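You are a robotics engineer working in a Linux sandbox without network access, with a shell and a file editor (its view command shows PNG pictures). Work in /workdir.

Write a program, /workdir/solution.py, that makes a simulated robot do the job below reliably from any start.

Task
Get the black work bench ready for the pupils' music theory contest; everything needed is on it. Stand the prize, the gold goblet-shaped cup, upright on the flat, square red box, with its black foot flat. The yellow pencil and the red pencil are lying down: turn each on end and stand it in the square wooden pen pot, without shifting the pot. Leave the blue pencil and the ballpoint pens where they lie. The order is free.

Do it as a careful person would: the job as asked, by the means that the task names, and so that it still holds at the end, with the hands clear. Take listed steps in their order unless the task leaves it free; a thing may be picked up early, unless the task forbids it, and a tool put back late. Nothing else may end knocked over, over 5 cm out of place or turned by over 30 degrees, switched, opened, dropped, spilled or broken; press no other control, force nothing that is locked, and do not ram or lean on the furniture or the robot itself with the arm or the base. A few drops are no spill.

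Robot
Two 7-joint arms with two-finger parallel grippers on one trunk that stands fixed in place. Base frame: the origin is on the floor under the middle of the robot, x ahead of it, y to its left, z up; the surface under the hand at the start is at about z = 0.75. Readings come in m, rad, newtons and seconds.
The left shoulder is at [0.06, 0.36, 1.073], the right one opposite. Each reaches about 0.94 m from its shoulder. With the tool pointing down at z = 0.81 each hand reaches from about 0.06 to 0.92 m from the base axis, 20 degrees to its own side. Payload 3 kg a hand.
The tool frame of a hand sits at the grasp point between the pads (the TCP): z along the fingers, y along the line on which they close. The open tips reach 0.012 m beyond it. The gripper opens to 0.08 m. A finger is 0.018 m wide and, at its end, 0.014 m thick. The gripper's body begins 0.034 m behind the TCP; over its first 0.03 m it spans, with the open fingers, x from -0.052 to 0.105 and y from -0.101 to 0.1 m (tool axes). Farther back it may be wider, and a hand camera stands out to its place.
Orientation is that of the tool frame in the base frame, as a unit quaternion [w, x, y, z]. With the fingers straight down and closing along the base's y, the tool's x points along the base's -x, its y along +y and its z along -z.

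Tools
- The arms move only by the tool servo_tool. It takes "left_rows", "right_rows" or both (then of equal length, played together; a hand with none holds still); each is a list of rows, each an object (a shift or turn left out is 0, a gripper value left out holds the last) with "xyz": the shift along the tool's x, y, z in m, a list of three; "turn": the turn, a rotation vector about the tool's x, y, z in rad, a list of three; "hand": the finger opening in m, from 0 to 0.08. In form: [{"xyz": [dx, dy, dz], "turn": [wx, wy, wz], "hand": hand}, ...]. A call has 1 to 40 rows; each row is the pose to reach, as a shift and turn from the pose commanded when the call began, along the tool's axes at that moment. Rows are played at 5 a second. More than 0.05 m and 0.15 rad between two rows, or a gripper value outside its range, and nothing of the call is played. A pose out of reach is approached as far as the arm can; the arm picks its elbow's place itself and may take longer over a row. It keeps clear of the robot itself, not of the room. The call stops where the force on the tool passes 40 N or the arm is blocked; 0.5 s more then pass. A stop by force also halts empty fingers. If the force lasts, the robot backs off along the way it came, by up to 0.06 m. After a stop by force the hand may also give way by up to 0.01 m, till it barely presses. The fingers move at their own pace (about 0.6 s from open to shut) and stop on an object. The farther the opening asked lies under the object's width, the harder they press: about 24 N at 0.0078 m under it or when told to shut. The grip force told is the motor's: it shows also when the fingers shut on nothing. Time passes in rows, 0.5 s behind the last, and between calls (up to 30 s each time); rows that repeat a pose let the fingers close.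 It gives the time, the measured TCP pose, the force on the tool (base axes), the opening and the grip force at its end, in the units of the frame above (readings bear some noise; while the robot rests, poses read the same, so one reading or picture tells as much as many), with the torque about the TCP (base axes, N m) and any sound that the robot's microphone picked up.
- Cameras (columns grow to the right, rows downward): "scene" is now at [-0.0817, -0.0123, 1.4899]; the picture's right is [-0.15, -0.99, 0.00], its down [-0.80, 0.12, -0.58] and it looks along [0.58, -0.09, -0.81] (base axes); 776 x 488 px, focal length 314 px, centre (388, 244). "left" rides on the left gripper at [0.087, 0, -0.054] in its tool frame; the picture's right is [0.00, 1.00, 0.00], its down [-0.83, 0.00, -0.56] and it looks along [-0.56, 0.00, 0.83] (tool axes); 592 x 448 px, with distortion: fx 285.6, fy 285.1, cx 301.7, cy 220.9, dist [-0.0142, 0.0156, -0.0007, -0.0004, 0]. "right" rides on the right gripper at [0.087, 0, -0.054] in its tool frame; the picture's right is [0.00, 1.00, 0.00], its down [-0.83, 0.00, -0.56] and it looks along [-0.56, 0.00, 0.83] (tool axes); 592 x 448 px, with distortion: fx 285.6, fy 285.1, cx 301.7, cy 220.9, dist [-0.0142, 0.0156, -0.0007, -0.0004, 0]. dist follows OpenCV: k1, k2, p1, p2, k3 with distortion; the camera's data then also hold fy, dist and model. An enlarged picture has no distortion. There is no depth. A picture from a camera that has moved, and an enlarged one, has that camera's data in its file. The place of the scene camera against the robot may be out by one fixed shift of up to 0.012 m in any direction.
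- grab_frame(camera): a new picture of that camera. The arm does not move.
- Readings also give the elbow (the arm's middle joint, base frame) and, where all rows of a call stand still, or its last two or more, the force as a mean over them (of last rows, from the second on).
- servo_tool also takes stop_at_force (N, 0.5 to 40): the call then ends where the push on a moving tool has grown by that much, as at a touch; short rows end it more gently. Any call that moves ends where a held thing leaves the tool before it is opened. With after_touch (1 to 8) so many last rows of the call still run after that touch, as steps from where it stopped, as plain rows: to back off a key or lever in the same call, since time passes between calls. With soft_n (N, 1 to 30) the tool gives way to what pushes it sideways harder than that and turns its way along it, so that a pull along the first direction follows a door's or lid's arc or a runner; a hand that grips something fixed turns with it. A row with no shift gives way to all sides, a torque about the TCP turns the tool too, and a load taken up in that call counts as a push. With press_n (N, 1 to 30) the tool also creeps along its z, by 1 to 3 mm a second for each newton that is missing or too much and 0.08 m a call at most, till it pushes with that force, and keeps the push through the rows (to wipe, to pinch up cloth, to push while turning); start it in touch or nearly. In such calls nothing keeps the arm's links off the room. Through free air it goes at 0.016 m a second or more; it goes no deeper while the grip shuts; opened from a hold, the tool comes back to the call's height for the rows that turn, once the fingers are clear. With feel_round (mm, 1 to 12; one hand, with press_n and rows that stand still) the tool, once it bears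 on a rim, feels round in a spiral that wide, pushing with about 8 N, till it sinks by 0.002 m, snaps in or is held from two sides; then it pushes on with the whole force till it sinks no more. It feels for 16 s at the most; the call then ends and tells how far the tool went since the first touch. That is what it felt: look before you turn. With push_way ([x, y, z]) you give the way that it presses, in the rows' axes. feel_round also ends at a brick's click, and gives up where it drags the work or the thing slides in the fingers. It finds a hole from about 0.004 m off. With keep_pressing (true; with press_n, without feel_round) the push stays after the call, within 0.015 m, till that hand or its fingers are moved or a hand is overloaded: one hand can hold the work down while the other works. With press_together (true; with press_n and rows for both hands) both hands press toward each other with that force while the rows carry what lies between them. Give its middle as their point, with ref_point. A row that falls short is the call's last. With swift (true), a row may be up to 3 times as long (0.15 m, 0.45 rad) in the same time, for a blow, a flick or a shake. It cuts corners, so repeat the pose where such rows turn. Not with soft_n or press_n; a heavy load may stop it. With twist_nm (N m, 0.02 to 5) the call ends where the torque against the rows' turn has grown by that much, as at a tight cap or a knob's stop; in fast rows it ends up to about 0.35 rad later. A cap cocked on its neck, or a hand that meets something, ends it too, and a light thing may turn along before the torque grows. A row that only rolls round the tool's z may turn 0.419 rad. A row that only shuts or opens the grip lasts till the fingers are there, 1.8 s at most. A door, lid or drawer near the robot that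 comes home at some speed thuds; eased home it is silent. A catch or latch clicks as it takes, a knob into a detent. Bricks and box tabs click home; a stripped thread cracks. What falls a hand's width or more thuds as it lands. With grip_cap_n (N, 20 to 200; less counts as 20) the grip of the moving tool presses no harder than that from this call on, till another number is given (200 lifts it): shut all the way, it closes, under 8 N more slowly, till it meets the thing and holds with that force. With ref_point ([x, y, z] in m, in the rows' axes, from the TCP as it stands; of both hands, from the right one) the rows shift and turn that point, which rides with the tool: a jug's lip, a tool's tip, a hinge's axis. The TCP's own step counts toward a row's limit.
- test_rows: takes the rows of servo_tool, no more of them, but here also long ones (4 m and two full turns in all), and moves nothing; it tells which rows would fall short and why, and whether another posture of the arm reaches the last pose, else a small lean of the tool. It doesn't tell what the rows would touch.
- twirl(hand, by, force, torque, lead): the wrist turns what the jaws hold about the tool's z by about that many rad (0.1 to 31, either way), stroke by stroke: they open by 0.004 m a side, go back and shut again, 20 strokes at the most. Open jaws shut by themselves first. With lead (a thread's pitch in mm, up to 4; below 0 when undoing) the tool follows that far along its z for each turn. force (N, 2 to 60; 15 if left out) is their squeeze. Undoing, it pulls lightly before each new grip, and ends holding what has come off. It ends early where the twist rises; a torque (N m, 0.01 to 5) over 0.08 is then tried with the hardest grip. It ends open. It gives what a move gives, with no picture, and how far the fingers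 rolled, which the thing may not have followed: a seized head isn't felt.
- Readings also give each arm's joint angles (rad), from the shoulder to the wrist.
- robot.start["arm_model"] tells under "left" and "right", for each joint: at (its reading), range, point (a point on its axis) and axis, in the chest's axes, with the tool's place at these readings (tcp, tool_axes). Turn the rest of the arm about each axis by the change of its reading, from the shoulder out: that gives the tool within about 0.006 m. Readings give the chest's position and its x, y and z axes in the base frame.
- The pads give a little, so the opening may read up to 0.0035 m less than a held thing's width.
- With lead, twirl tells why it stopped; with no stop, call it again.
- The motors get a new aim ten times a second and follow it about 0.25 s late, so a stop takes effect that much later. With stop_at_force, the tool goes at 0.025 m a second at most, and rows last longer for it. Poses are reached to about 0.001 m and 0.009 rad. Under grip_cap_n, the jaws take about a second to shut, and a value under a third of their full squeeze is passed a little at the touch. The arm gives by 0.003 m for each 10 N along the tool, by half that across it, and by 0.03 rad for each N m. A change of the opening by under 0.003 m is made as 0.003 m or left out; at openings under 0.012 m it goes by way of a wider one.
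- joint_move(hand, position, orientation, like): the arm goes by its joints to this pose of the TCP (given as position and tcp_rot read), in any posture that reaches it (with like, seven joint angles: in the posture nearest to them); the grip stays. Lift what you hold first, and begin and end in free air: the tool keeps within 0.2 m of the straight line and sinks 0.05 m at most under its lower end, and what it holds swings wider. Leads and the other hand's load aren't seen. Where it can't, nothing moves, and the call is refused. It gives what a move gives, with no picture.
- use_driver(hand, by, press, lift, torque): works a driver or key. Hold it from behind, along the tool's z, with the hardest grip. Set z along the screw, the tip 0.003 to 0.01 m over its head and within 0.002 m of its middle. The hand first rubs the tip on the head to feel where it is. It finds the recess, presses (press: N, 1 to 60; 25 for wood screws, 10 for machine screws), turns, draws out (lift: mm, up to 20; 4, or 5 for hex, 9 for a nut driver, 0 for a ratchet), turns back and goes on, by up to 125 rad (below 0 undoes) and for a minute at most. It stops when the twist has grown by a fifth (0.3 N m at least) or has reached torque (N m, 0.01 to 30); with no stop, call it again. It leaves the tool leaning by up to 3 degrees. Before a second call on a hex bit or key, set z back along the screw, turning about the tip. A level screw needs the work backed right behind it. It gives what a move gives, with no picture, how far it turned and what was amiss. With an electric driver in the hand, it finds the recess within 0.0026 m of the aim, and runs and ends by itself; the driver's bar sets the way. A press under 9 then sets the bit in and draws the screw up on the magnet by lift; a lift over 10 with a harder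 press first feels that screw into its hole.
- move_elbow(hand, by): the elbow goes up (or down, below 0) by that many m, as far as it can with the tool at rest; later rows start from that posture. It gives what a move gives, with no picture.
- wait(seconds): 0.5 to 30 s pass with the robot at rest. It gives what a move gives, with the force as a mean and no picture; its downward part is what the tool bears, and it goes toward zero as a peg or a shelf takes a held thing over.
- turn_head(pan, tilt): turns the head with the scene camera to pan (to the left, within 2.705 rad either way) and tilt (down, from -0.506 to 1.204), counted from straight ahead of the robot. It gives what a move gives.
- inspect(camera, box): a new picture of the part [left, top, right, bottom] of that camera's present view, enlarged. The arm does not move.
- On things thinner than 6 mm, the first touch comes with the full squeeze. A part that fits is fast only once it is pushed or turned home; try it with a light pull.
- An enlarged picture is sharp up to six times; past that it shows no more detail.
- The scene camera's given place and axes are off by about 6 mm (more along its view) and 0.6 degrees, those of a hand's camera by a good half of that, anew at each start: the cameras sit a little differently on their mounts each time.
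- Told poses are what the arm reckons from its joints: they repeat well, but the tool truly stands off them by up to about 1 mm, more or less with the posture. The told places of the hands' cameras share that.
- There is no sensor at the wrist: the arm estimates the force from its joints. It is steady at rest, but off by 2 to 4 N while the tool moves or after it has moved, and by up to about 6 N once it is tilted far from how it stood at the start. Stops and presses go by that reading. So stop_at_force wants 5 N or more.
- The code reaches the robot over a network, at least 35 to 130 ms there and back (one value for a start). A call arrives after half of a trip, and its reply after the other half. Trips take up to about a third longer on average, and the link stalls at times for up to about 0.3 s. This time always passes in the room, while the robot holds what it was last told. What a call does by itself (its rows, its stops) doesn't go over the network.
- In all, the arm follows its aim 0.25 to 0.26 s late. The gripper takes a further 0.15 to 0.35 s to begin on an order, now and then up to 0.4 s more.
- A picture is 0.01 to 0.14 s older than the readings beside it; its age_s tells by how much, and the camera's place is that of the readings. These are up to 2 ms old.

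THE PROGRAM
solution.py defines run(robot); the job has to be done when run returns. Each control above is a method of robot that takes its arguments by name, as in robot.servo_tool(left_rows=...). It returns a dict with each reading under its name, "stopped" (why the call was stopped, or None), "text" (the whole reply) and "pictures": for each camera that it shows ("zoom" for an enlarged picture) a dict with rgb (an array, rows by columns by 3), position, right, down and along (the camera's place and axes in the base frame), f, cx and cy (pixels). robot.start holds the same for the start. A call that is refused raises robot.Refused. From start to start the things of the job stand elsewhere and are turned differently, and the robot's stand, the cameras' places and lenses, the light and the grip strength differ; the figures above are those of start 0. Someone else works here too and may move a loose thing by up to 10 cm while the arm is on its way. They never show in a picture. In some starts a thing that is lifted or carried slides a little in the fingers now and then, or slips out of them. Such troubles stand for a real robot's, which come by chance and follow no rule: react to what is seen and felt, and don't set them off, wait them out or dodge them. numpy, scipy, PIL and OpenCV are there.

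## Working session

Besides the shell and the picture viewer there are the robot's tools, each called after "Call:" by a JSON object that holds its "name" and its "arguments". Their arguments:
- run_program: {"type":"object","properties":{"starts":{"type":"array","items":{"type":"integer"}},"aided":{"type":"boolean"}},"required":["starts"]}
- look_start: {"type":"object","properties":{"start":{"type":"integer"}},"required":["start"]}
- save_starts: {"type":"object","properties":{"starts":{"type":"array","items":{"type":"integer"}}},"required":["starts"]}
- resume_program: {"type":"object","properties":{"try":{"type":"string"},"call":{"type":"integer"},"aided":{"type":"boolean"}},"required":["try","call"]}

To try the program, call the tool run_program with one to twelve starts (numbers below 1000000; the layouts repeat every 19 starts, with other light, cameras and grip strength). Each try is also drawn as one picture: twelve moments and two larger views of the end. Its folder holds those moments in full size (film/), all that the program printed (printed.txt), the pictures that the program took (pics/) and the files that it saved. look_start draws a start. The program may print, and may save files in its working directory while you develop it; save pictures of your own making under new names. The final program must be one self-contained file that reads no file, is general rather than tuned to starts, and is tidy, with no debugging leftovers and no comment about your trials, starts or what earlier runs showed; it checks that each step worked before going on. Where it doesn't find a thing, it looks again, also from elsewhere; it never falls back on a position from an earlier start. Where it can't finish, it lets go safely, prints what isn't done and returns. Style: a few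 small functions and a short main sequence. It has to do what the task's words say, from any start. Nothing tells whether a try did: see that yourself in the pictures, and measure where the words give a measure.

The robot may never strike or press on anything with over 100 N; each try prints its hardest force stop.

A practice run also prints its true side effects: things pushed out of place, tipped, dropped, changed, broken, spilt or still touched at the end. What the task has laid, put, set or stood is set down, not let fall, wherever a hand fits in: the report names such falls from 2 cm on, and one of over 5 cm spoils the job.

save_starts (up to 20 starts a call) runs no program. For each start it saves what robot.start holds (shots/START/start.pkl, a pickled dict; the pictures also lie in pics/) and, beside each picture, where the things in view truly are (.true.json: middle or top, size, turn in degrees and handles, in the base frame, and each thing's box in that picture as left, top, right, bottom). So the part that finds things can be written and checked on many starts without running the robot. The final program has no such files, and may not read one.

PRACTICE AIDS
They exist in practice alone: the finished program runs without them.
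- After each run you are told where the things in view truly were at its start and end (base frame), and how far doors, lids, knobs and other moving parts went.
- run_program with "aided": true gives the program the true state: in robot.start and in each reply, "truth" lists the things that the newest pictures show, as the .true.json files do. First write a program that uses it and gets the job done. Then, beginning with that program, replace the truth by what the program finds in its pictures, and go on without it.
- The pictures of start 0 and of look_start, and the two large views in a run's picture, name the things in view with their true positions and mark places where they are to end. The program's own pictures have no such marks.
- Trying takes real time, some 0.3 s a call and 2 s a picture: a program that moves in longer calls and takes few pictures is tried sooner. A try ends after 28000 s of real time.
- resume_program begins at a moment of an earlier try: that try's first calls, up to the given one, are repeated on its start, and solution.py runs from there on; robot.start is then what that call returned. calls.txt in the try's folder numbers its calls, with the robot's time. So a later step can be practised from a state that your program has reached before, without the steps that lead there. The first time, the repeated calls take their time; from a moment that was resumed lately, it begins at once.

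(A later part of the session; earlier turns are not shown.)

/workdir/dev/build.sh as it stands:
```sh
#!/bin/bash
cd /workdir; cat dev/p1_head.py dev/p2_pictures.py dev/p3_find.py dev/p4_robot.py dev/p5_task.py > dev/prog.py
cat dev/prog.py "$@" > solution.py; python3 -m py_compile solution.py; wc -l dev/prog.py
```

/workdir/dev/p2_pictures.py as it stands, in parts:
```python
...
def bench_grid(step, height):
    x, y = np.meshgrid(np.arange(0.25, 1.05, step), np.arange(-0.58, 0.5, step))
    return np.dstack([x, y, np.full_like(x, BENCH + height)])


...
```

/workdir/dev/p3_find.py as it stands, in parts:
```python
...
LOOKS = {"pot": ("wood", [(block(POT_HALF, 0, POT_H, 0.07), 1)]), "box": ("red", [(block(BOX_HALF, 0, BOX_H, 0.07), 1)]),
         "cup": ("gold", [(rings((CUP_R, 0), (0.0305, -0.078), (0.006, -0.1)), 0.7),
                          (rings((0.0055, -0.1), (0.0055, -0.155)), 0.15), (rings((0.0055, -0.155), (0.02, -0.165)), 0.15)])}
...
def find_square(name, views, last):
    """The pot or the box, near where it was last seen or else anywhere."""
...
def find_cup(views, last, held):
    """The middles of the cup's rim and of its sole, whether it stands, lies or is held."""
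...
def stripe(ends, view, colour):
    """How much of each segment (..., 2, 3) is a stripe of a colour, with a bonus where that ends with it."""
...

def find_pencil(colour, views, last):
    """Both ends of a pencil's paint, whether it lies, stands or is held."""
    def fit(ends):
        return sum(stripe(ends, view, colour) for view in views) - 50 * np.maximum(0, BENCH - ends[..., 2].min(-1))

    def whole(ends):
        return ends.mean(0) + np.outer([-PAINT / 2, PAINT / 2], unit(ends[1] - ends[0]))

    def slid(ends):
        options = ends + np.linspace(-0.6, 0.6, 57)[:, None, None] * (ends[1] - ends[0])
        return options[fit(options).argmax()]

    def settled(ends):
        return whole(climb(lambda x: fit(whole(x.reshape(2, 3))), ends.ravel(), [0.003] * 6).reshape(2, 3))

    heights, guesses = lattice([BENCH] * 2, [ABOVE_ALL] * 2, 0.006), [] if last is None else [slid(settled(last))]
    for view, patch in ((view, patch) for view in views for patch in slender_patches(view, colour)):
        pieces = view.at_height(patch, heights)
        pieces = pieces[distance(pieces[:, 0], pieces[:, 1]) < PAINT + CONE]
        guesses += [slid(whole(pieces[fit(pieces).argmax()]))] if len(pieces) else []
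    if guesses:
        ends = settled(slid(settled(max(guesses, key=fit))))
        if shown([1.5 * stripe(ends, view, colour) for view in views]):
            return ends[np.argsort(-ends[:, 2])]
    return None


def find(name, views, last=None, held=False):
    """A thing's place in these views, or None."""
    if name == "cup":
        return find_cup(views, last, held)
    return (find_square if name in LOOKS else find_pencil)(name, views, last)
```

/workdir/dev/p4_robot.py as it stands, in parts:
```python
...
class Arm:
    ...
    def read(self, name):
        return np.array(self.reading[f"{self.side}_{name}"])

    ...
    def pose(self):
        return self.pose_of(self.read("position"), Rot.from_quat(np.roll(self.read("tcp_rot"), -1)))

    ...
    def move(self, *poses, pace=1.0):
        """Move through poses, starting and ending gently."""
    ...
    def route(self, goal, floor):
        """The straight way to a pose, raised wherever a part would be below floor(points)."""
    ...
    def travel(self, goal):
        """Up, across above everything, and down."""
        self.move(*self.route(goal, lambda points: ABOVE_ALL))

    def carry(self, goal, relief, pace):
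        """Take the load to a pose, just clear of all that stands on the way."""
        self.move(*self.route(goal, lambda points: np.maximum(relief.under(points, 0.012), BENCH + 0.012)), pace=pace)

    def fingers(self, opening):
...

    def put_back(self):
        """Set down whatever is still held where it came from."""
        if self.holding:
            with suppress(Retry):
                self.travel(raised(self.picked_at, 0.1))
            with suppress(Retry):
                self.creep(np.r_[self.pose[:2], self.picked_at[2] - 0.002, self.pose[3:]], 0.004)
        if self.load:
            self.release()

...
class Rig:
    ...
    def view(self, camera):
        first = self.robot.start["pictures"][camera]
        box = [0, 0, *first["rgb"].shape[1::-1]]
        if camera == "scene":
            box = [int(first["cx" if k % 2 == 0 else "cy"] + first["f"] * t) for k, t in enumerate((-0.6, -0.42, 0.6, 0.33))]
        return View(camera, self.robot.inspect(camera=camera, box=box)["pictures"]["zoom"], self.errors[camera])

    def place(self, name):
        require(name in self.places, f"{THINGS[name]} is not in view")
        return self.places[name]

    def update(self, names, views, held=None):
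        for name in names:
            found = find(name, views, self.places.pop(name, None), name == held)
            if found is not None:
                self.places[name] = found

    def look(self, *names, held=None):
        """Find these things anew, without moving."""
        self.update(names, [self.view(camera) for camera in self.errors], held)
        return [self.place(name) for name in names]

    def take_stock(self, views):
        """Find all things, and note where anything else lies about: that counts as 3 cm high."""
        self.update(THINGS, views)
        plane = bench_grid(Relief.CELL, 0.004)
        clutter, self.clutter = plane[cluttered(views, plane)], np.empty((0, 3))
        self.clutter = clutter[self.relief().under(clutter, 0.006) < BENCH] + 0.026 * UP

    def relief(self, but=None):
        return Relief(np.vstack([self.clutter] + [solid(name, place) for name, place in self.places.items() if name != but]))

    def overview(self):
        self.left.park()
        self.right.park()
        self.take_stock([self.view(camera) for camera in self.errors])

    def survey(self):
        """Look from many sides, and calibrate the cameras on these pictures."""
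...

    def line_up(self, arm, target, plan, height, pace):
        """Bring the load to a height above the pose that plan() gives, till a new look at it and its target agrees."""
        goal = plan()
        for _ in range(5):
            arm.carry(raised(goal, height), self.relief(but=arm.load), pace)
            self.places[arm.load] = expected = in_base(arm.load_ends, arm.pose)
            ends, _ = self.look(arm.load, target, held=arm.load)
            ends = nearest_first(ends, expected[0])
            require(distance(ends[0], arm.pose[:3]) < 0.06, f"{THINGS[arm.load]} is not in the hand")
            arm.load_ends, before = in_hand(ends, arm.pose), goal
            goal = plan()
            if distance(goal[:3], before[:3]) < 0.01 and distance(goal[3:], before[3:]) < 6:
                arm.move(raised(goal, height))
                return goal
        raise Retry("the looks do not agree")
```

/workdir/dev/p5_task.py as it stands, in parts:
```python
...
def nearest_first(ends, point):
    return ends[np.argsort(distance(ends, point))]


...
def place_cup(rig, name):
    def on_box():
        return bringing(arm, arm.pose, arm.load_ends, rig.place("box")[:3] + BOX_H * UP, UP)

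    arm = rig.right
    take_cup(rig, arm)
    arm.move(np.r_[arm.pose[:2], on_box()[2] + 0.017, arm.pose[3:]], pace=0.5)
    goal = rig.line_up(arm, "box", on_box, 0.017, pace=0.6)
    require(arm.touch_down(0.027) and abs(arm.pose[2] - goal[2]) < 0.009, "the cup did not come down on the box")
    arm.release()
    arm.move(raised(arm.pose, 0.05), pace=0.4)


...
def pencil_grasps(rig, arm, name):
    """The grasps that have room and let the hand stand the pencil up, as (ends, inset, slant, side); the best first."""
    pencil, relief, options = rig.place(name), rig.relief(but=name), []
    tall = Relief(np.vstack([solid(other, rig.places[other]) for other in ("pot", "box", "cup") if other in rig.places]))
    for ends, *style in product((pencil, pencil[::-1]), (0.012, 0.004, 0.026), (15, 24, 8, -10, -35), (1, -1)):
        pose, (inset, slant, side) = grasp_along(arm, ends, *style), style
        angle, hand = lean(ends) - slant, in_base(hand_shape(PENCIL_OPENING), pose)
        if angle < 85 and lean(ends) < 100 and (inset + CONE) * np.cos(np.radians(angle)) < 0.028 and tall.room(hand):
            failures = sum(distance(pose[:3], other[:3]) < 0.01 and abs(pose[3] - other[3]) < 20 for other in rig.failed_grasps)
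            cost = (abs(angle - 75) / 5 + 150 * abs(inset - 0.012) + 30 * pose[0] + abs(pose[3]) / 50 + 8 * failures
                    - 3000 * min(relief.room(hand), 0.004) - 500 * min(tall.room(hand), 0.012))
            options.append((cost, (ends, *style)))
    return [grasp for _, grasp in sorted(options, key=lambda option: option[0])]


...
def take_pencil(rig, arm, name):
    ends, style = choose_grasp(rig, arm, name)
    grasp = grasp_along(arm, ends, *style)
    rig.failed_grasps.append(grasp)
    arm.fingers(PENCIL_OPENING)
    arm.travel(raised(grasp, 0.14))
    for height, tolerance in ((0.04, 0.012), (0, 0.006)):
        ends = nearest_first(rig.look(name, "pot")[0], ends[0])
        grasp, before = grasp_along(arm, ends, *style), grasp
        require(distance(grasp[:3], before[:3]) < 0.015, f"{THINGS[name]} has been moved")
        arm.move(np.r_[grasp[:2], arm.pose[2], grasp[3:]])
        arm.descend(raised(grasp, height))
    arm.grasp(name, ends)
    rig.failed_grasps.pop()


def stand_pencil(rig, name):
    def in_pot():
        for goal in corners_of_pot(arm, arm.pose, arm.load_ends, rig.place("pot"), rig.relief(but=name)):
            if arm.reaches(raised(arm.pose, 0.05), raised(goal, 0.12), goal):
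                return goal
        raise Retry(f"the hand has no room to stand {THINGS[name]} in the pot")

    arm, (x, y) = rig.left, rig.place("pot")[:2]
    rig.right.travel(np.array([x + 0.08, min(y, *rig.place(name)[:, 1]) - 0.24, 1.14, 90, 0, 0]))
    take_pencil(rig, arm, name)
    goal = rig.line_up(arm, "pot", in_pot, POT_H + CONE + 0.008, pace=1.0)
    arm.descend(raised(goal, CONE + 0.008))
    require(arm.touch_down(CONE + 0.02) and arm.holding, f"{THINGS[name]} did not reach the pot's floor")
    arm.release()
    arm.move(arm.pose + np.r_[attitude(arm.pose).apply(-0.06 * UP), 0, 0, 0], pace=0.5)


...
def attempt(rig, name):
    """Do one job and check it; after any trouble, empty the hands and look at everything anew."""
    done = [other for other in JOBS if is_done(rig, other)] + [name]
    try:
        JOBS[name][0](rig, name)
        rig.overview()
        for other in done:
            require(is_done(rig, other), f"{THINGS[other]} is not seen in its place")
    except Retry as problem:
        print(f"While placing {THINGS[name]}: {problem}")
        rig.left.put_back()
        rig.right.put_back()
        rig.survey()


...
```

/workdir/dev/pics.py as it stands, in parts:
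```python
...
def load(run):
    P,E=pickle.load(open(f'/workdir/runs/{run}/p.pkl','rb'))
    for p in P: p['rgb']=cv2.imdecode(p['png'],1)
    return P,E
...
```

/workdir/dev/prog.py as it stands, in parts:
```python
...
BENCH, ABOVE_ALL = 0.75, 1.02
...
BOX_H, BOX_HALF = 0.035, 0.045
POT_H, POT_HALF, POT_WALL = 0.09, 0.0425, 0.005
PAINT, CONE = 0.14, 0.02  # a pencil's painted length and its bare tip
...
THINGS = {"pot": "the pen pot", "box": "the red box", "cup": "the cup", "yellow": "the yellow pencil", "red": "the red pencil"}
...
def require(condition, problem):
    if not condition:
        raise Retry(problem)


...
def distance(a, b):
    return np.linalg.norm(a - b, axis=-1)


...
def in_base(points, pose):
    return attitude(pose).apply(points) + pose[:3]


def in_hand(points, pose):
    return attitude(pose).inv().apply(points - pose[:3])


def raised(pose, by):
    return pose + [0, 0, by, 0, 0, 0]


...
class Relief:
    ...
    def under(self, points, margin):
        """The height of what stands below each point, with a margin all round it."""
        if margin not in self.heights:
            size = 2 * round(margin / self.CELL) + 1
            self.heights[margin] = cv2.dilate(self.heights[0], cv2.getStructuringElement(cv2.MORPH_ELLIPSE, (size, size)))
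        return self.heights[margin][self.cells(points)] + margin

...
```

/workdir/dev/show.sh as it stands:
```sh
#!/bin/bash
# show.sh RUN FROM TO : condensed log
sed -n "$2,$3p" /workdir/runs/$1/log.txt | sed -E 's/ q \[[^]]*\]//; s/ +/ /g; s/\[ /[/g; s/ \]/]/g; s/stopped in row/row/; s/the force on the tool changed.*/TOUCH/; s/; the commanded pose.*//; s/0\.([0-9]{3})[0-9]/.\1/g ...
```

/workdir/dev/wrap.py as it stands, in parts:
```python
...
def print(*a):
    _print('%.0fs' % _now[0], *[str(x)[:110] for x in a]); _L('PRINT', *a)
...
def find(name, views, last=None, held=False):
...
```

Call:
{"name": "run_program", "arguments": {"starts": [7,10,5], "aided": true}}

```text
start 7: the program ran to its end; ended at 188 s after 128 calls; force stops 0; side effects: none; picture: runs/014_start7/film.png
truly, at the start (base frame, m): cup trophy middle [0.422, -0.07, 0.85], turned -131.0 degrees; medal box middle [0.584, -0.435, 0.767], turned -167.0 degrees; pencil middle [0.71, 0.152, 0.754], turned -6.0 degrees; pen pot top [0.54, 0.03, 0.755], turned 0.0 degrees; pencil middle [0.71, 0.117, 0.754], turned -2.0 degrees; pen pot middle [0.54, 0.03, 0.795], turned 0.0 degrees; pencil middle [0.71, 0.082, 0.754], turned 2.0 degrees; mobile phone home key middle [0.666, -0.357, 0.759], slid to -0.0 (shut 0.0, open 0.001); battery tester test key middle [0.663, -0.22, 0.774], slid to -0.0 (shut 0.0, open 0.003); label printer power key middle [0.674, -0.494, 0.776], slid to -0.0 (shut 0.0, open 0.003); battery tester middle [0.698, -0.22, 0.761], turned -90.0 degrees; label printer letter z key middle [0.699, -0.492, 0.776], slid to -0.0 (shut 0.0, open 0.003); mobile phone middle [0.73, -0.35, 0.754], turned -84.0 degrees; label printer letter a key middle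 [0.717, -0.487, 0.776], slid to -0.0 (shut 0.0, open 0.003); label printer letter x key middle [0.699, -0.509, 0.776], slid to -0.0 (shut 0.0, open 0.003); label printer letter q key middle [0.735, -0.482, 0.776], slid to -0.0 (shut 0.0, open 0.003)
truly, at the end (base frame, m): cup trophy middle [0.425, -0.081, 0.85], turned -134.0 degrees; medal box middle [0.584, -0.435, 0.767], turned -167.0 degrees; pencil middle [0.71, 0.152, 0.754], turned -6.0 degrees; pencil middle [0.71, 0.117, 0.754], turned -2.0 degrees; pen pot middle [0.54, 0.03, 0.795], turned 0.0 degrees; air conditioner remote battery cover middle [0.654, -0.06, 0.78], turned to 0.0 degrees (shut 0.0, open 115.0); battery tester test key middle [0.663, -0.22, 0.774], slid to -0.0 (shut 0.0, open 0.003); air conditioner remote timer key middle [0.702, -0.076, 0.774], slid to -0.0 (shut 0.0, open 0.003); air conditioner remote cooler key middle [0.702, -0.044, 0.774], slid to -0.0 (shut 0.0, open 0.003); air conditioner remote swing key middle [0.726, -0.076, 0.774], slid to -0.0 (shut 0.0, open 0.003); air conditioner remote warmer key middle [0.726, -0.044, 0.774], slid to -0.0 (shut 0.0, open 0.003); air conditioner remote middle [0.72, -0.06, 0.761], turned -90.0 degrees; battery tester middle [0.698, -0.22, 0.761], turned -90.0 degrees; air conditioner remote mode key middle [0.75, -0.076, 0.774], slid to -0.0 (shut 0.0, open 0.003); air conditioner remote power key middle [0.75, -0.044, 0.774], slid to -0.0 (shut 0.0, open 0.003); pencil middle [0.71, 0.082, 0.754], turned 2.0 degrees
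truly, parts that move: mobile phone home key slides from 0 (shut) to 1 (open) mm: -0 at the start, -0 to -0 on the way, -0 at the end; battery tester test key slides from 0 (shut) to 3 (open) mm: -0 at the start, -0 to -0 on the way, -0 at the end; label printer power key slides from 0 (shut) to 3 (open) mm: -0 at the start, -0 to -0 on the way, -0 at the end; label printer letter z key slides from 0 (shut) to 3 (open) mm: -0 at the start, -0 to -0 on the way, -0 at the end; label printer letter a key slides from 0 (shut) to 3 (open) mm: -0 at the start, -0 to -0 on the way, -0 at the end; label printer letter x key slides from 0 (shut) to 3 (open) mm: -0 at the start, -0 to -0 on the way, -0 at the end; label printer letter q key slides from 0 (shut) to 3 (open) mm: -0 at the start, -0 to -0 on the way, -0 at the end; label printer letter s key slides from 0 (shut) to 3 (open) mm: -0 at the start, -0 to -0 on the way, -0 at the end

start 10: the program ran to its end; ended at 213 s after 139 calls; force stops 0; side effects: none; picture: runs/014_start10/film.png
truly, at the start (base frame, m): cup trophy middle [0.533, 0.126, 0.85], turned -44.0 degrees; medal box middle [0.556, -0.116, 0.767], turned -71.0 degrees; pencil middle [0.81, 0.252, 0.754], turned -6.0 degrees; pencil middle [0.81, 0.217, 0.754], turned -2.0 degrees; battery tester test key middle [0.763, -0.12, 0.774], slid to -0.0 (shut 0.0, open 0.003); pen pot middle [0.64, 0.13, 0.795], turned 0.0 degrees; air conditioner remote battery cover middle [0.754, 0.04, 0.78], turned to 0.0 degrees (shut 0.0, open 115.0); battery tester middle [0.798, -0.12, 0.761], turned -90.0 degrees; mobile phone home key middle [0.766, -0.257, 0.759], slid to -0.0 (shut 0.0, open 0.001); battery tester bay spring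 middle [0.83, -0.095, 0.768], slid to -0.0 (shut 0.0, open 0.003); air conditioner remote timer key middle [0.802, 0.024, 0.774], slid to -0.0 (shut 0.0, open 0.003); air conditioner remote cooler key middle [0.802, 0.056, 0.774], slid to -0.0 (shut 0.0, open 0.003); air conditioner remote swing key middle [0.826, 0.024, 0.774], slid to -0.0 (shut 0.0, open 0.003); air conditioner remote middle [0.82, 0.04, 0.761], turned -90.0 degrees; air conditioner remote warmer key middle [0.826, 0.056, 0.774], slid to -0.0 (shut 0.0, open 0.003); mobile phone middle [0.83, -0.25, 0.754], turned -84.0 degrees
truly, at the end (base frame, m): cup trophy middle [0.531, 0.119, 0.85], turned -44.0 degrees; medal box middle [0.556, -0.116, 0.767], turned -71.0 degrees; pencil middle [0.81, 0.252, 0.754], turned -6.0 degrees; pencil middle [0.81, 0.217, 0.754], turned -2.0 degrees; pen pot middle [0.64, 0.13, 0.795], turned 0.0 degrees; air conditioner remote battery cover middle [0.754, 0.04, 0.78], turned to 0.0 degrees (shut 0.0, open 115.0); air conditioner remote cooler key middle [0.802, 0.056, 0.774], slid to -0.0 (shut 0.0, open 0.003); air conditioner remote timer key middle [0.802, 0.024, 0.774], slid to -0.0 (shut 0.0, open 0.003); air conditioner remote warmer key middle [0.826, 0.056, 0.774], slid to -0.0 (shut 0.0, open 0.003); pencil middle [0.81, 0.182, 0.754], turned 2.0 degrees; air conditioner remote swing key middle [0.826, 0.024, 0.774], slid to -0.0 (shut 0.0, open 0.003); air conditioner remote middle [0.82, 0.04, 0.761], turned -90.0 degrees; air conditioner remote power key middle [0.85, 0.056, 0.774], slid to -0.0 (shut 0.0, open 0.003); air conditioner remote mode key middle [0.85, 0.024, 0.774], slid to -0.0 (shut 0.0, open 0.003); battery tester test key middle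 [0.763, -0.12, 0.774], slid to -0.0 (shut 0.0, open 0.003); battery tester middle [0.798, -0.12, 0.761], turned -90.0 degrees
truly, parts that move: battery tester test key slides from 0 (shut) to 3 (open) mm: -0 at the start, -0 to -0 on the way, -0 at the end; air conditioner remote battery cover turns from 0 (shut) to 115 (open) degrees: 0 at the start, 0 to 0 on the way, 0 at the end; mobile phone home key slides from 0 (shut) to 1 (open) mm: -0 at the start, -0 to -0 on the way, -0 at the end; battery tester bay spring slides from 0 (shut) to 3 (open) mm: -0 at the start, -0 to -0 on the way, -0 at the end; air conditioner remote timer key slides from 0 (shut) to 3 (open) mm: -0 at the start, -0 to -0 on the way, -0 at the end; air conditioner remote cooler key slides from 0 (shut) to 3 (open) mm: -0 at the start, -0 to -0 on the way, -0 at the end; air conditioner remote swing key slides from 0 (shut) to 3 (open) mm: -0 at the start, -0 to -0 on the way, -0 at the end; air conditioner remote warmer key slides from 0 (shut) to 3 (open) mm: -0 at the start, -0 to -0 on the way, -0 at the end

start 5: the program ran to its end; ended at 199 s after 139 calls; force stops 0; side effects: none; picture: runs/014_start5/film.png
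truly, at the start (base frame, m): cup trophy middle [0.444, -0.221, 0.85], turned -68.0 degrees; medal box middle [0.608, -0.102, 0.767], turned 148.0 degrees; pencil middle [0.76, 0.202, 0.754], turned -6.0 degrees; pencil middle [0.76, 0.167, 0.754], turned -2.0 degrees; battery tester test key middle [0.713, -0.17, 0.774], slid to -0.0 (shut 0.0, open 0.003); pen pot middle [0.59, 0.08, 0.795], turned 0.0 degrees; air conditioner remote battery cover middle [0.704, -0.01, 0.78], turned to 0.0 degrees (shut 0.0, open 115.0); battery tester middle [0.748, -0.17, 0.761], turned -90.0 degrees; mobile phone home key middle [0.716, -0.307, 0.759], slid to -0.0 (shut 0.0, open 0.001); air conditioner remote timer key middle [0.752, -0.026, 0.774], slid to -0.0 (shut 0.0, open 0.003); air conditioner remote cooler key middle [0.752, 0.006, 0.774], slid to -0.0 (shut 0.0, open 0.003); air conditioner remote swing key middle [0.776, -0.026, 0.774], slid to -0.0 (shut 0.0, open 0.003); mobile phone middle [0.78, -0.3, 0.754], turned -84.0 degrees
truly, at the end (base frame, m): cup trophy middle [0.445, -0.225, 0.85], turned -67.0 degrees; medal box middle [0.608, -0.102, 0.767], turned 148.0 degrees; pencil middle [0.76, 0.202, 0.754], turned -6.0 degrees; pencil middle [0.76, 0.167, 0.754], turned -2.0 degrees; battery tester test key middle [0.713, -0.17, 0.774], slid to -0.0 (shut 0.0, open 0.003); mobile phone home key middle [0.716, -0.307, 0.759], slid to -0.0 (shut 0.0, open 0.001); battery tester middle [0.748, -0.17, 0.761], turned -90.0 degrees; pen pot middle [0.59, 0.08, 0.795], turned 0.0 degrees; air conditioner remote battery cover middle [0.704, -0.01, 0.78], turned to 0.0 degrees (shut 0.0, open 115.0); mobile phone middle [0.78, -0.3, 0.754], turned -84.0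 degrees; air conditioner remote timer key middle [0.752, -0.026, 0.774], slid to -0.0 (shut 0.0, open 0.003); air conditioner remote cooler key middle [0.752, 0.006, 0.774], slid to -0.0 (shut 0.0, open 0.003); label printer clear key middle [0.724, -0.49, 0.776], slid to -0.0 (shut 0.0, open 0.003); air conditioner remote swing key middle [0.776, -0.026, 0.774], slid to -0.0 (shut 0.0, open 0.003)
truly, parts that move: battery tester test key slides from 0 (shut) to 3 (open) mm: -0 at the start, -0 to -0 on the way, -0 at the end; air conditioner remote battery cover turns from 0 (shut) to 115 (open) degrees: 0 at the start, 0 to 0 on the way, 0 at the end; mobile phone home key slides from 0 (shut) to 1 (open) mm: -0 at the start, -0 to -0 on the way, -0 at the end; air conditioner remote timer key slides from 0 (shut) to 3 (open) mm: -0 at the start, -0 to -0 on the way, -0 at the end; air conditioner remote cooler key slides from 0 (shut) to 3 (open) mm: -0 at the start, -0 to -0 on the way, -0 at the end; air conditioner remote swing key slides from 0 (shut) to 3 (open) mm: -0 at the start, -0 to -0 on the way, -0 at the end; label printer power key slides from 0 (shut) to 3 (open) mm: -0 at the start, -0 to -0 on the way, -0 at the end; label printer letter z key slides from 0 (shut) to 3 (open) mm: -0 at the start, -0 to -0 on the way, -0 at the end
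```

```bash
cd /workdir; for s in 7 10 5; do echo "== $s"; cat runs/014_start$s/log.txt; done
```

```text
== 7
A w0 0.0685 f 22 LOST stopped in row 6 (ri z 0.975 y 0.000
B w0 0.0681 f 22 slid 1 0 w 0.0681 0.0681
C w0 0.0703 f 21 slid 0 0 w 0.0703 0.0703
A w0 0.0681 f 22 slid 0 1 w 0.0681 0.0681
B w0 0.0679 f 22 slid 0 0 w 0.0679 0.0679
C w0 0.0703 f 20 LOST stopped in row 15 (r z 0.989 y 0.001
A w0 0.0679 f 22 slid -1 -1 w 0.0679 0.0679
B w0 0.0681 f 22 slid 1 0 w 0.0681 0.0681
C w0 0.0703 f 21 slid -1 0 w 0.0703 0.0703
A w0 0.0679 f 22 slid -1 0 w 0.0679 0.0679
B w0 0.0678 f 22 slid -2 -2 w 0.0678 0.0678
C w0 0.0705 f 21 slid 0 1 w 0.0705 0.0705
== 10
A w0 0.0680 f 22 slid -1 0 w 0.0680 0.0680
B w0 0.0680 f 22 slid -1 -1 w 0.0680 0.0680
C w0 0.0704 f 22 slid 0 -1 w 0.0704 0.0704
A w0 0.0682 f 22 slid 1 0 w 0.0682 0.0682
B w0 0.0680 f 22 slid -1 0 w 0.0680 0.0680
C w0 0.0704 f 22 slid 0 -1 w 0.0704 0.0704
A w0 0.0682 f 22 slid 0 1 w 0.0682 0.0682
B w0 0.0682 f 22 slid 1 0 w 0.0682 0.0682
C w0 0.0704 f 22 slid 0 -1 w 0.0704 0.0704
A w0 0.0682 f 22 slid 0 0 w 0.0682 0.0682
B w0 0.0680 f 22 slid -2 0 w 0.0680 0.0680
C w0 0.0704 f 22 slid 0 0 w 0.0704 0.0704
== 5
A w0 0.0686 f 21 slid -1 0 w 0.0686 0.0686
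B w0 0.0686 f 22 slid 0 0 w 0.0686 0.0686
C w0 0.0709 f 22 slid 0 -1 w 0.0709 0.0709
A w0 0.0686 f 21 slid 0 1 w 0.0686 0.0686
B w0 0.0686 f 22 slid 0 0 w 0.0686 0.0686
C w0 0.0709 f 22 slid 0 0 w 0.0709 0.0709
A w0 0.0686 f 22 slid 0 0 w 0.0686 0.0686
B w0 0.0686 f 22 slid 0 -1 w 0.0686 0.0686
C w0 0.0709 f 22 slid 0 0 w 0.0709 0.0709
A w0 0.0686 f 21 slid -1 0 w 0.0686 0.0686
B w0 0.0686 f 22 slid 0 0 w 0.0686 0.0686
C w0 0.0709 f 21 slid -2 0 w 0.0709 0.0709
```

```bash
cd /workdir && dev/show.sh 013_start12 108 118; echo ...; dev/show.sh 013_start12 128 136 | grep see; echo ...; dev/show.sh 013_start12 176 196;  dev/show.sh 013_start12 207 214
```

```text
117 test 8 ok
118 test 20 ok
119 175.5 l 2 [.659 .359 1.13] [-90.1 4.9 -0.2] F [1.3, 1.8, 0.2] w 0.02 0.1 
120 179.9 l 19 [.765 0.119 .903] [-2.8 8.2 -0.3] F [0.8, -0.4, 1.0] w 0.02 0.0 
 see 38 red [.823 0.117 .752] lean 89 hd -3 155/165/143 ERR [14. 0. -1.] -2/30 0.3s
 see 38 pot [.638 .027 0.795] yaw 90.4 63/2/53 ERR [-2. -2. 0.] 0/0 0.1s
124 182.1 l 3 [.765 .119 .903] [-2.7 8.1 0.3] F [1.6, -0.5, 0.9] w 0.02 0.0 
125 187.1 l 22 [.765 .119 .803] [-2.8 8. -0.3] F [0.4, 0.4, 1.9] w 0.02 0.1 7 
 see 41 red [.855 .168 .750] lean 90 hd 178 48/89/116 ERR [15. 2. -4.] -2/30 0.3s
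 see 41 pot [.638 .027 0.795] yaw 90.3 65/0/57 ERR [-1. -2. 0.] 0/0 0.1s
PRINT While placing the red pencil: the red pencil has been moved
...
 see 50 pot [.639 .030 0.795] yaw 90.5 77/41/38/39/73/54/53/40/70 0.3s
 see 50 box [.638 -.316 0.767] yaw -41.8 19/0/44/59/65/71/47/77/71 ERR [-2. 2. 0.] -131/0 0.3s
 see 50 cup [.519 -.108 0.85] lean 0 hd 0 ERR [-1. -1. 0.] -153/0 0.4s
 see 50 yellow [.671 .061 .827] lean 15 hd 52 116/93/12/70/142/123/0/52/104 ERR [-1. -1. -6.] -132/83 1.9s
 see 50 red [.853 .165 .753] lean 89 hd -3 129/165/164/159/130/0/157/145/153 ERR [13. -0. -0.] -2/30 1.7s
...
192 test 12 ok
193 295.5 l 23 [.607 0.07 .999] [103.6 -79.8 -2.9] F [1.6, 3.9, 0.1] w .006 31.3 
 see 71 red [.612 .055 .944] lean 6 hd 129 135/129/139 ERR [1. -0. -9.] -44/95 0.3s
 see 71 pot [.640 .027 0.795] yaw 179.9 65/9/54 ERR [1. -2. 0.] 0/0 0.1s
197 test 12 ok
198 297.8 l 3 [.609 .065 0.997] [105. -78.3 -2.5] F [1.1, 4.2, 0.0] w .006 31.3 
199 302.2 l 19 [.610 .066 .907] [105.2 -78.2 -2.4] F [0.9, 1.6, 0.4] w .006 31.2 7 
200 306.4 l 22 [0.61 .066 .880] [105.1 -78.3 -2.4] F [0.6, 1.9, 0.4] w .006 30.5 7 row 18 (left hand): TOUCH
201 307.8 l 8 [.610 .066 .880] [105.2 -78.2 -2.4] F [0.3, 2.4, -0.2] w .006 30.8 7 row 4 (left hand): TOUCH
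202 309.1 l 2 [.610 .066 .880] [105.1 -78.3 -2.4] F [0.4, 2.3, -0.6] w .035 0.1 
203 311.1 l 7 [.594 .123 .891] [105.2 -78.2 -2.5] F [0.6, 1.5, -0.9] w .035 0.1 
204 313.7 l 10 [.594 .122 1.1204] [105.1 -78.1 -2.4] F [1.5, 3.4, -2.0] w .035 0.0 
205 318.1 l 0 [0.66 .360 1.1308] [-90.2 4.9 0.1] F [1.3, 1.0, 0.1] w .035 0.0 
206 319.3 l 3 [.659 .360 1.1295] [-89.8 5. -0.] F [0.7, 1.2, 0.9] w .035 0.0 
207 321.1 r 0 [.660 -.360 1.1297] [90. 5.1 -0.1] F [0.6, -0.7, -1.1] w .079 0.0 
 see 74 pot [.641 .030 0.795] yaw 177.2 68/45/41 0.1s
 see 74 box [.635 -0.319 0.767] yaw -41.0 51/42/57 ERR [-5. 0. 0.] -131/0 0.1s
 see 74 cup [0.638 -.321 0.885] lean 0 hd 0 ERR [-1. 0. 0.] -153/0 0.1s
 see 74 yellow [.671 .060 0.828] lean 15 hd 53 105/74/93 ERR [-0. -1. -6.] -132/83 0.3s
 see 74 red [.597 .060 0.901] lean 10 hd 167 66/77/20 ERR [-9. 5. 66.] -17/97 0.4s
PRINT While placing the red pencil: the red pencil is not seen in its place
228 355.1 r 14 [0.66 -.360 1.1282] [90.3 5.2 0.2] F [1.5, 0.2, 1.8] w .079 0.0 
CAL {'left': [0, -3, -4, -2, -5, -3], 'right': [0, 4, -9, -2, 5, -3], 'scene': [4, 3, -18, 7, -15, -8]}
 see 83 pot [.639 .029 0.795] yaw 180.6 78/43/39/46/80/55/53/42/74 0.2s
 see 83 box [.638 -.317 0.767] yaw 48.5 37/0/35/45/42/41/31/51/43 ERR [-1. 1. 0.] -131/0 0.3s
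 see 83 cup [.639 -.325 0.885] lean 0 hd 0 ERR [1. -3. 0.] -153/0 0.3s
 see 83 yellow [.670 0.061 .827] lean 15 hd 51 125/92/82/71/139/123/0/44/77 ERR [-1. -1. -6.] -132/83 2.2s
 see 83 red [0.608 0.055 .824] lean 8 hd 159 69/23/95/81/77/150/138/10/58 ERR [1. 0. -10.] -17/97 1.8s
PRINT All in place.
```

```bash
cd /workdir && cat > /tmp/l.py <<'EOF'
import json,glob,numpy as np
for s in range(19):
    th={}
    for f in glob.glob(f'shots/{s}/pics/*.true.json')+glob.glob(f'shots/{s}/*.true.json'):
        d=json.load(open(f)); d=d if isinstance(d,list) else d.get('things',d)
        for t in d:
            if 'centre' in t: th[t['name']+('' if 'pen'!=t['name'][-3:] else str(round(t['centre'][1],2)))]=t
    c,b,p=[np.array(th[k]['centre'][:2]) for k in('cup trophy','medal box','pen pot')]
    def seg(q):
        t=np.clip((q-c)@(b-c)/((b-c)@(b-c)),0,1); return np.linalg.norm(c+t*(b-c)-q)
    oth=sorted((round(seg(np.array(t['centre'][:2])),3),k,np.round(t['centre'],2).tolist()) for k,t in th.items() if k not in('cup trophy','medal box','pen pot') and 'key' not in k and 'cover' not in k and 'spring' not in k)[:2]
    print(s,c,b,p,'len %.2f pot %.3f'%(np.linalg.norm(b-c),seg(p)),oth)
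print({k:(np.round(t['centre'],2).tolist(),np.round(t.get('size',[0]),3).tolist()) for k,t in th.items() if 'key' not in k})
EOF
python3 /tmp/l.py
```

```text
0 [ 0.576 -0.12 ] [ 0.609 -0.304] [0.59 0.08] len 0.19 pot 0.200 [(np.float64(0.16), 'battery tester', [0.75, -0.17, 0.76]), (np.float64(0.171), 'mobile phone', [0.78, -0.3, 0.75])]
1 [ 0.494 -0.011] [ 0.541 -0.335] [0.59 0.13] len 0.33 pot 0.171 [(np.float64(0.236), 'battery tester', [0.75, -0.12, 0.76]), (np.float64(0.249), 'mobile phone', [0.78, -0.25, 0.75])]
2 [ 0.625 -0.112] [ 0.455 -0.067] [0.59 0.03] len 0.18 pot 0.128 [(np.float64(0.154), 'air conditioner remote', [0.77, -0.06, 0.76]), (np.float64(0.164), 'battery tester', [0.75, -0.22, 0.76])]
3 [ 0.576 -0.104] [ 0.508 -0.267] [0.59 0.03] len 0.18 pot 0.135 [(np.float64(0.203), 'battery tester', [0.75, -0.22, 0.76]), (np.float64(0.262), 'pencil', [0.76, 0.08, 0.75])]
4 [ 0.652 -0.22 ] [ 0.491 -0.254] [0.64 0.13] len 0.16 pot 0.350 [(np.float64(0.177), 'battery tester', [0.8, -0.12, 0.76]), (np.float64(0.465), 'pencil', [0.81, 0.22, 0.75])]
5 [ 0.444 -0.221] [ 0.608 -0.102] [0.59 0.08] len 0.20 pot 0.183 [(np.float64(0.156), 'battery tester', [0.75, -0.17, 0.76]), (np.float64(0.262), 'mobile phone', [0.78, -0.3, 0.75])]
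6 [ 0.559 -0.191] [ 0.667 -0.356] [0.64 0.13] len 0.20 pot 0.331 [(np.float64(0.349), 'air conditioner remote', [0.82, 0.04, 0.76]), (np.float64(0.45), 'pencil', [0.81, 0.18, 0.75])]
7 [ 0.422 -0.07 ] [ 0.584 -0.435] [0.54 0.03] len 0.40 pot 0.155 [(np.float64(0.168), 'mobile phone', [0.73, -0.35, 0.75]), (np.float64(0.191), 'battery tester', [0.7, -0.22, 0.76])]
8 [ 0.487 -0.071] [ 0.483 -0.27 ] [0.54 0.03] len 0.20 pot 0.114 [(np.float64(0.214), 'battery tester', [0.7, -0.22, 0.76]), (np.float64(0.233), 'air conditioner remote', [0.72, -0.06, 0.76])]
9 [0.447 0.113] [ 0.5   -0.151] [0.59 0.13] len 0.27 pot 0.144 [(np.float64(0.25), 'battery tester', [0.75, -0.12, 0.76]), (np.float64(0.302), 'air conditioner remote', [0.77, 0.04, 0.76])]
10 [0.533 0.126] [ 0.556 -0.116] [0.64 0.13] len 0.24 pot 0.107 [(np.float64(0.242), 'battery tester', [0.8, -0.12, 0.76]), (np.float64(0.278), 'air conditioner remote', [0.82, 0.04, 0.76])]
11 [ 0.493 -0.056] [ 0.52  -0.324] [0.59 0.08] len 0.27 pot 0.167 [(np.float64(0.242), 'battery tester', [0.75, -0.17, 0.76]), (np.float64(0.261), 'mobile phone', [0.78, -0.3, 0.75])]
12 [ 0.519 -0.112] [ 0.64  -0.319] [0.64 0.03] len 0.24 pot 0.187 [(np.float64(0.186), 'battery tester', [0.8, -0.22, 0.76]), (np.float64(0.193), 'mobile phone', [0.83, -0.35, 0.75])]
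13 [ 0.445 -0.027] [ 0.462 -0.332] [0.59 0.08] len 0.31 pot 0.180 [(np.float64(0.295), 'battery tester', [0.75, -0.17, 0.76]), (np.float64(0.319), 'mobile phone', [0.78, -0.3, 0.75])]
14 [ 0.669 -0.187] [ 0.545 -0.221] [0.64 0.08] len 0.13 pot 0.269 [(np.float64(0.233), 'air conditioner remote', [0.82, -0.01, 0.76]), (np.float64(0.349), 'pencil', [0.81, 0.13, 0.75])]
15 [ 0.509 -0.083] [ 0.44  -0.295] [0.59 0.08] len 0.22 pot 0.182 [(np.float64(0.254), 'battery tester', [0.75, -0.17, 0.76]), (np.float64(0.325), 'mobile phone', [0.78, -0.3, 0.75])]
16 [ 0.41  -0.208] [ 0.57  -0.372] [0.54 0.08] len 0.23 pot 0.316 [(np.float64(0.453), 'pencil', [0.71, 0.13, 0.75])]
17 [ 0.684 -0.183] [ 0.487 -0.197] [0.64 0.08] len 0.20 pot 0.265 [(np.float64(0.115), 'battery tester', [0.8, -0.17, 0.76]), (np.float64(0.187), 'mobile phone', [0.83, -0.3, 0.75])]Traceback (most recent call last):
  File "/tmp/l.py", line 8, in <module>
    c,b,p=[np.array(th[k]['centre'][:2]) for k in('cup trophy','medal box','pen pot')]
                    ~~^^^
KeyError: 'pen pot'
```

View /workdir/start0/pics/000_scene.png

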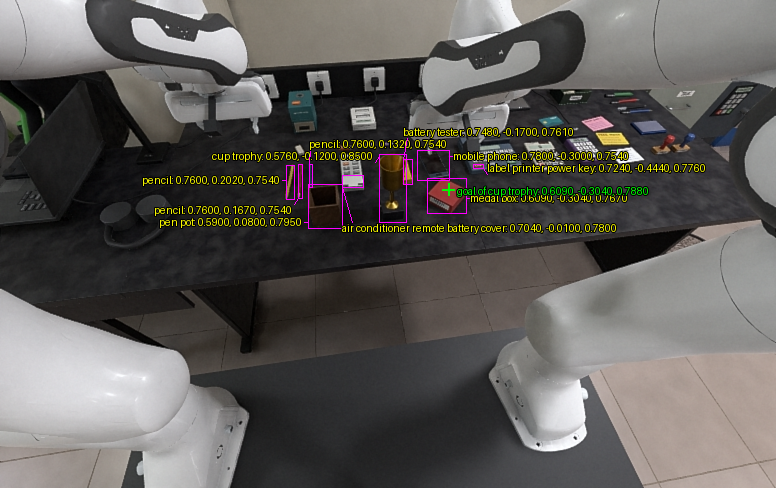

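```bash
cd /workdir && python3 - <<'EOF'
import re
def sub(path, old, new):
    s = open(path).read(); assert s.count(old) == 1, (path, old, s.count(old)); open(path, 'w').write(s.replace(old, new))
sub('dev/p2_pictures.py', "np.arange(-0.58, 0.5, step)", "np.arange(-0.62, 0.5, step)")
sub('dev/p3_find.py', '''def find_pencil(colour, views, last):
    """Both ends of a pencil's paint, whether it lies, stands or is held."""
    def fit(ends):
        return sum(stripe(ends, view, colour) for view in views) - 50 * np.maximum(0, BENCH - ends[..., 2].min(-1))
''', '''def find_pencil(colour, views, last, held):
    """Both ends of a pencil's paint, whether it lies, stands or is held."""
    def fit(ends):
        low = ends[..., 2].min(-1) - BENCH
        unsupported = 0 if held else np.clip(low - 0.03, 0, 0.06)
        return sum(stripe(ends, view, colour) for view in views) - 50 * np.maximum(0, -low) - 2 * len(views) * unsupported
''')
sub('dev/p3_find.py', '''    if name == "cup":
        return find_cup(views, last, held)
    return (find_square if name in LOOKS else find_pencil)(name, views, last)
''', '''    if name == "cup":
        return find_cup(views, last, held)
    return find_square(name, views, last) if name in LOOKS else find_pencil(name, views, last, held)
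''')
sub('dev/p4_robot.py', '''    def carry(self, goal, relief, pace):
        """Take the load to a pose, just clear of all that stands on the way."""
        self.move(*self.route(goal, lambda points: np.maximum(relief.under(points, 0.012), BENCH + 0.012)), pace=pace)
''', '''    def carry(self, goal, relief, margin=0.012):
        """Take the load to a pose, just clear of all that stands on the way."""
        path = self.route(goal, lambda points: np.maximum(relief.under(points, margin), BENCH + margin))
        self.move(*path, pace=0.6 if self.load == "cup" else 1.0)
''')
sub('dev/p4_robot.py', '''    def put_back(self):
        """Set down whatever is still held where it came from."""
        if self.holding:
            with suppress(Retry):
                self.travel(raised(self.picked_at, 0.1))
''', '''    def put_back(self, relief):
        """Set down whatever is still held where it came from."""
        if self.holding:
            with suppress(Retry):
                self.carry(raised(self.picked_at, 0.04), relief, margin=0.04)
''')
sub('dev/p4_robot.py', '''    def update(self, names, views, held=None):
        for name in names:
            found = find(name, views, self.places.pop(name, None), name == held)
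            if found is not None:
                self.places[name] = found

    def look(self, *names, held=None):
        """Find these things anew, without moving."""
        self.update(names, [self.view(camera) for camera in self.errors], held)
        return [self.place(name) for name in names]

    def take_stock(self, views):
        """Find all things, and note where anything else lies about: that counts as 3 cm high."""
        self.update(THINGS, views)
''', '''    def look(self, *names, held=None):
        """Find these things anew, without moving."""
        views = [self.view(camera) for camera in self.errors]
        for name in names:
            found = find(name, views, self.places.get(name), name == held)
            require(found is not None, f"{THINGS[name]} is not in view")
            self.places[name] = found

    def look_at_load(self, arm, target):
        """See how the load sits in the hand, and where its target is."""
        self.places[arm.load] = expected = in_base(arm.load_ends, arm.pose)
        self.look(arm.load, target, held=arm.load)
        ends = nearest_first(self.places[arm.load], expected[0])
        require(distance(ends[0], arm.pose[:3]) < 0.06, f"{THINGS[arm.load]} is not in the hand")
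        arm.load_ends = in_hand(ends, arm.pose)

    def take_stock(self, views):
        """Find all things, and note where anything else lies about: that counts as 3 cm high."""
        found = {name: find(name, views, self.places.get(name)) for name in THINGS}
        self.places = {name: place for name, place in found.items() if place is not None}
''')
sub('dev/p4_robot.py', '''    def line_up(self, arm, target, plan, height, pace):''', '''    def line_up(self, arm, target, plan, height):''')
sub('dev/p4_robot.py', '''            arm.carry(raised(goal, height), self.relief(but=arm.load), pace)
            self.places[arm.load] = expected = in_base(arm.load_ends, arm.pose)
            ends, _ = self.look(arm.load, target, held=arm.load)
            ends = nearest_first(ends, expected[0])
            require(distance(ends[0], arm.pose[:3]) < 0.06, f"{THINGS[arm.load]} is not in the hand")
            arm.load_ends, before = in_hand(ends, arm.pose), goal
            goal = plan()
''', '''            arm.carry(raised(goal, height), self.relief(but=arm.load))
            self.look_at_load(arm, target)
            goal, before = plan(), goal
''')
sub('dev/p5_task.py', '''    arm.move(np.r_[arm.pose[:2], on_box()[2] + 0.017, arm.pose[3:]], pace=0.5)
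    goal = rig.line_up(arm, "box", on_box, 0.017, pace=0.6)
''', '''    way = on_box()[:2] - arm.pose[:2]
    beside_box = np.r_[arm.pose[:2] + way * max(0, 1 - 0.125 / np.hypot(*way)), on_box()[2] + 0.017, arm.pose[3:]]
    arm.carry(raised(beside_box, -BOX_H), rig.relief(but=name))
    arm.move(beside_box, pace=0.5)
    rig.look_at_load(arm, "box")
    goal = rig.line_up(arm, "box", on_box, 0.017)
''')
sub('dev/p5_task.py', '''(15, 24, 8, -10, -35)''', '''(15, 24, 8, -10, -35, 35, 45)''')
sub('dev/p5_task.py', '''    for height, tolerance in ((0.04, 0.012), (0, 0.006)):
        ends = nearest_first(rig.look(name, "pot")[0], ends[0])
''', '''    for height in (0.04, 0):
        rig.look(name, "pot")
        ends = nearest_first(rig.place(name), ends[0])
''')
sub('dev/p5_task.py', ''', POT_H + CONE + 0.008, pace=1.0)''', ''', POT_H + CONE + 0.008)''')
sub('dev/p5_task.py', '''        rig.left.put_back()
        rig.right.put_back()
''', '''        for arm in (rig.left, rig.right):
            arm.put_back(rig.relief(but=arm.load))
''')
EOF
dev/build.sh dev/wrap.py; cat dev/bench.py | head -50
```

```text
816 dev/prog.py
import sys,time,importlib; sys.path.insert(0,'/workdir/dev')
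src=''.join(open(f'/workdir/dev/{f}.py').read() for f in ('p1_head','p2_pictures','p3_find'))
exec(src)
from pics import load
np.set_printoptions(precision=3,suppress=True,linewidth=200)
_shown=shown; LF=[]
def shown(fits,views=2): LF.append(np.array(fits)); return _shown(fits,views)
KEY={'pot':'pen pot','box':'medal box','cup':'cup trophy','yellow':'pencil','red':'pencil'}
def looks(P):
    i=0
    while i<len(P):
        c=[p['cam'][0] for p in P[i:i+9]]
        if ''.join(c)=='llllrrrrs': yield list(range(i,i+9)); i+=9
        else: yield list(range(i,i+3)); i+=3
def err(name,th,truth):
    c=th.mean(0) if th.ndim==2 else th[:3]+[0,0,0.045 if name=='pot' else 0.017]
    T=[t for t in truth if t['name']==KEY[name]]
    if not T: return '?'
    t=min(T,key=lambda t:distance(c,np.array(t['centre']))); e=(c-t['centre'])*1000
    if KEY[name]=='pencil':
        ax=unit(th[0]-th[1]); al=e@ax; return 'al%+.0f/%.1f L%.0f(%d)'%(abs(al)-10,np.linalg.norm(e-al*ax),lean(th),t['tilt'])
    if name=='cup': return '%.1f L%.0f(%d)'%(np.linalg.norm(e),lean(th),t['tilt'])
    return '%.1f y%+.0f'%(np.linalg.norm(e),(np.degrees(th[5])-t['yaw']+45)%90-45)
if __name__=='__main__':
  P,E=load(sys.argv[1]); known={}; names=sys.argv[3:] or THINGS
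  for idx in list(looks(P))[:int(sys.argv[2])]:
    e=[x for n,x in E if n<=idx[-1]+1][-1]
    V=[View(P[i]['cam'],P[i],e[P[i]['cam']]) for i in idx]; truth=[t for i in idx[-3:] for t in P[i]['truth']]; out='%3d/%d'%(idx[-1],len(idx))
    for n in names:
        t=time.process_time(); LF.clear(); th=find(n,V,known.get(n)); dt=time.process_time()-t
        f='/'.join('%d'%(100*x) for x in LF[-1]) if LF and len(idx)==3 else ''
        out+=' | %s %s %s %.1fs'%(n[0],'NONE' if th is None else err(n,th,truth),f,dt)
        if th is not None: known[n]=th
    print(out,flush=True)
```

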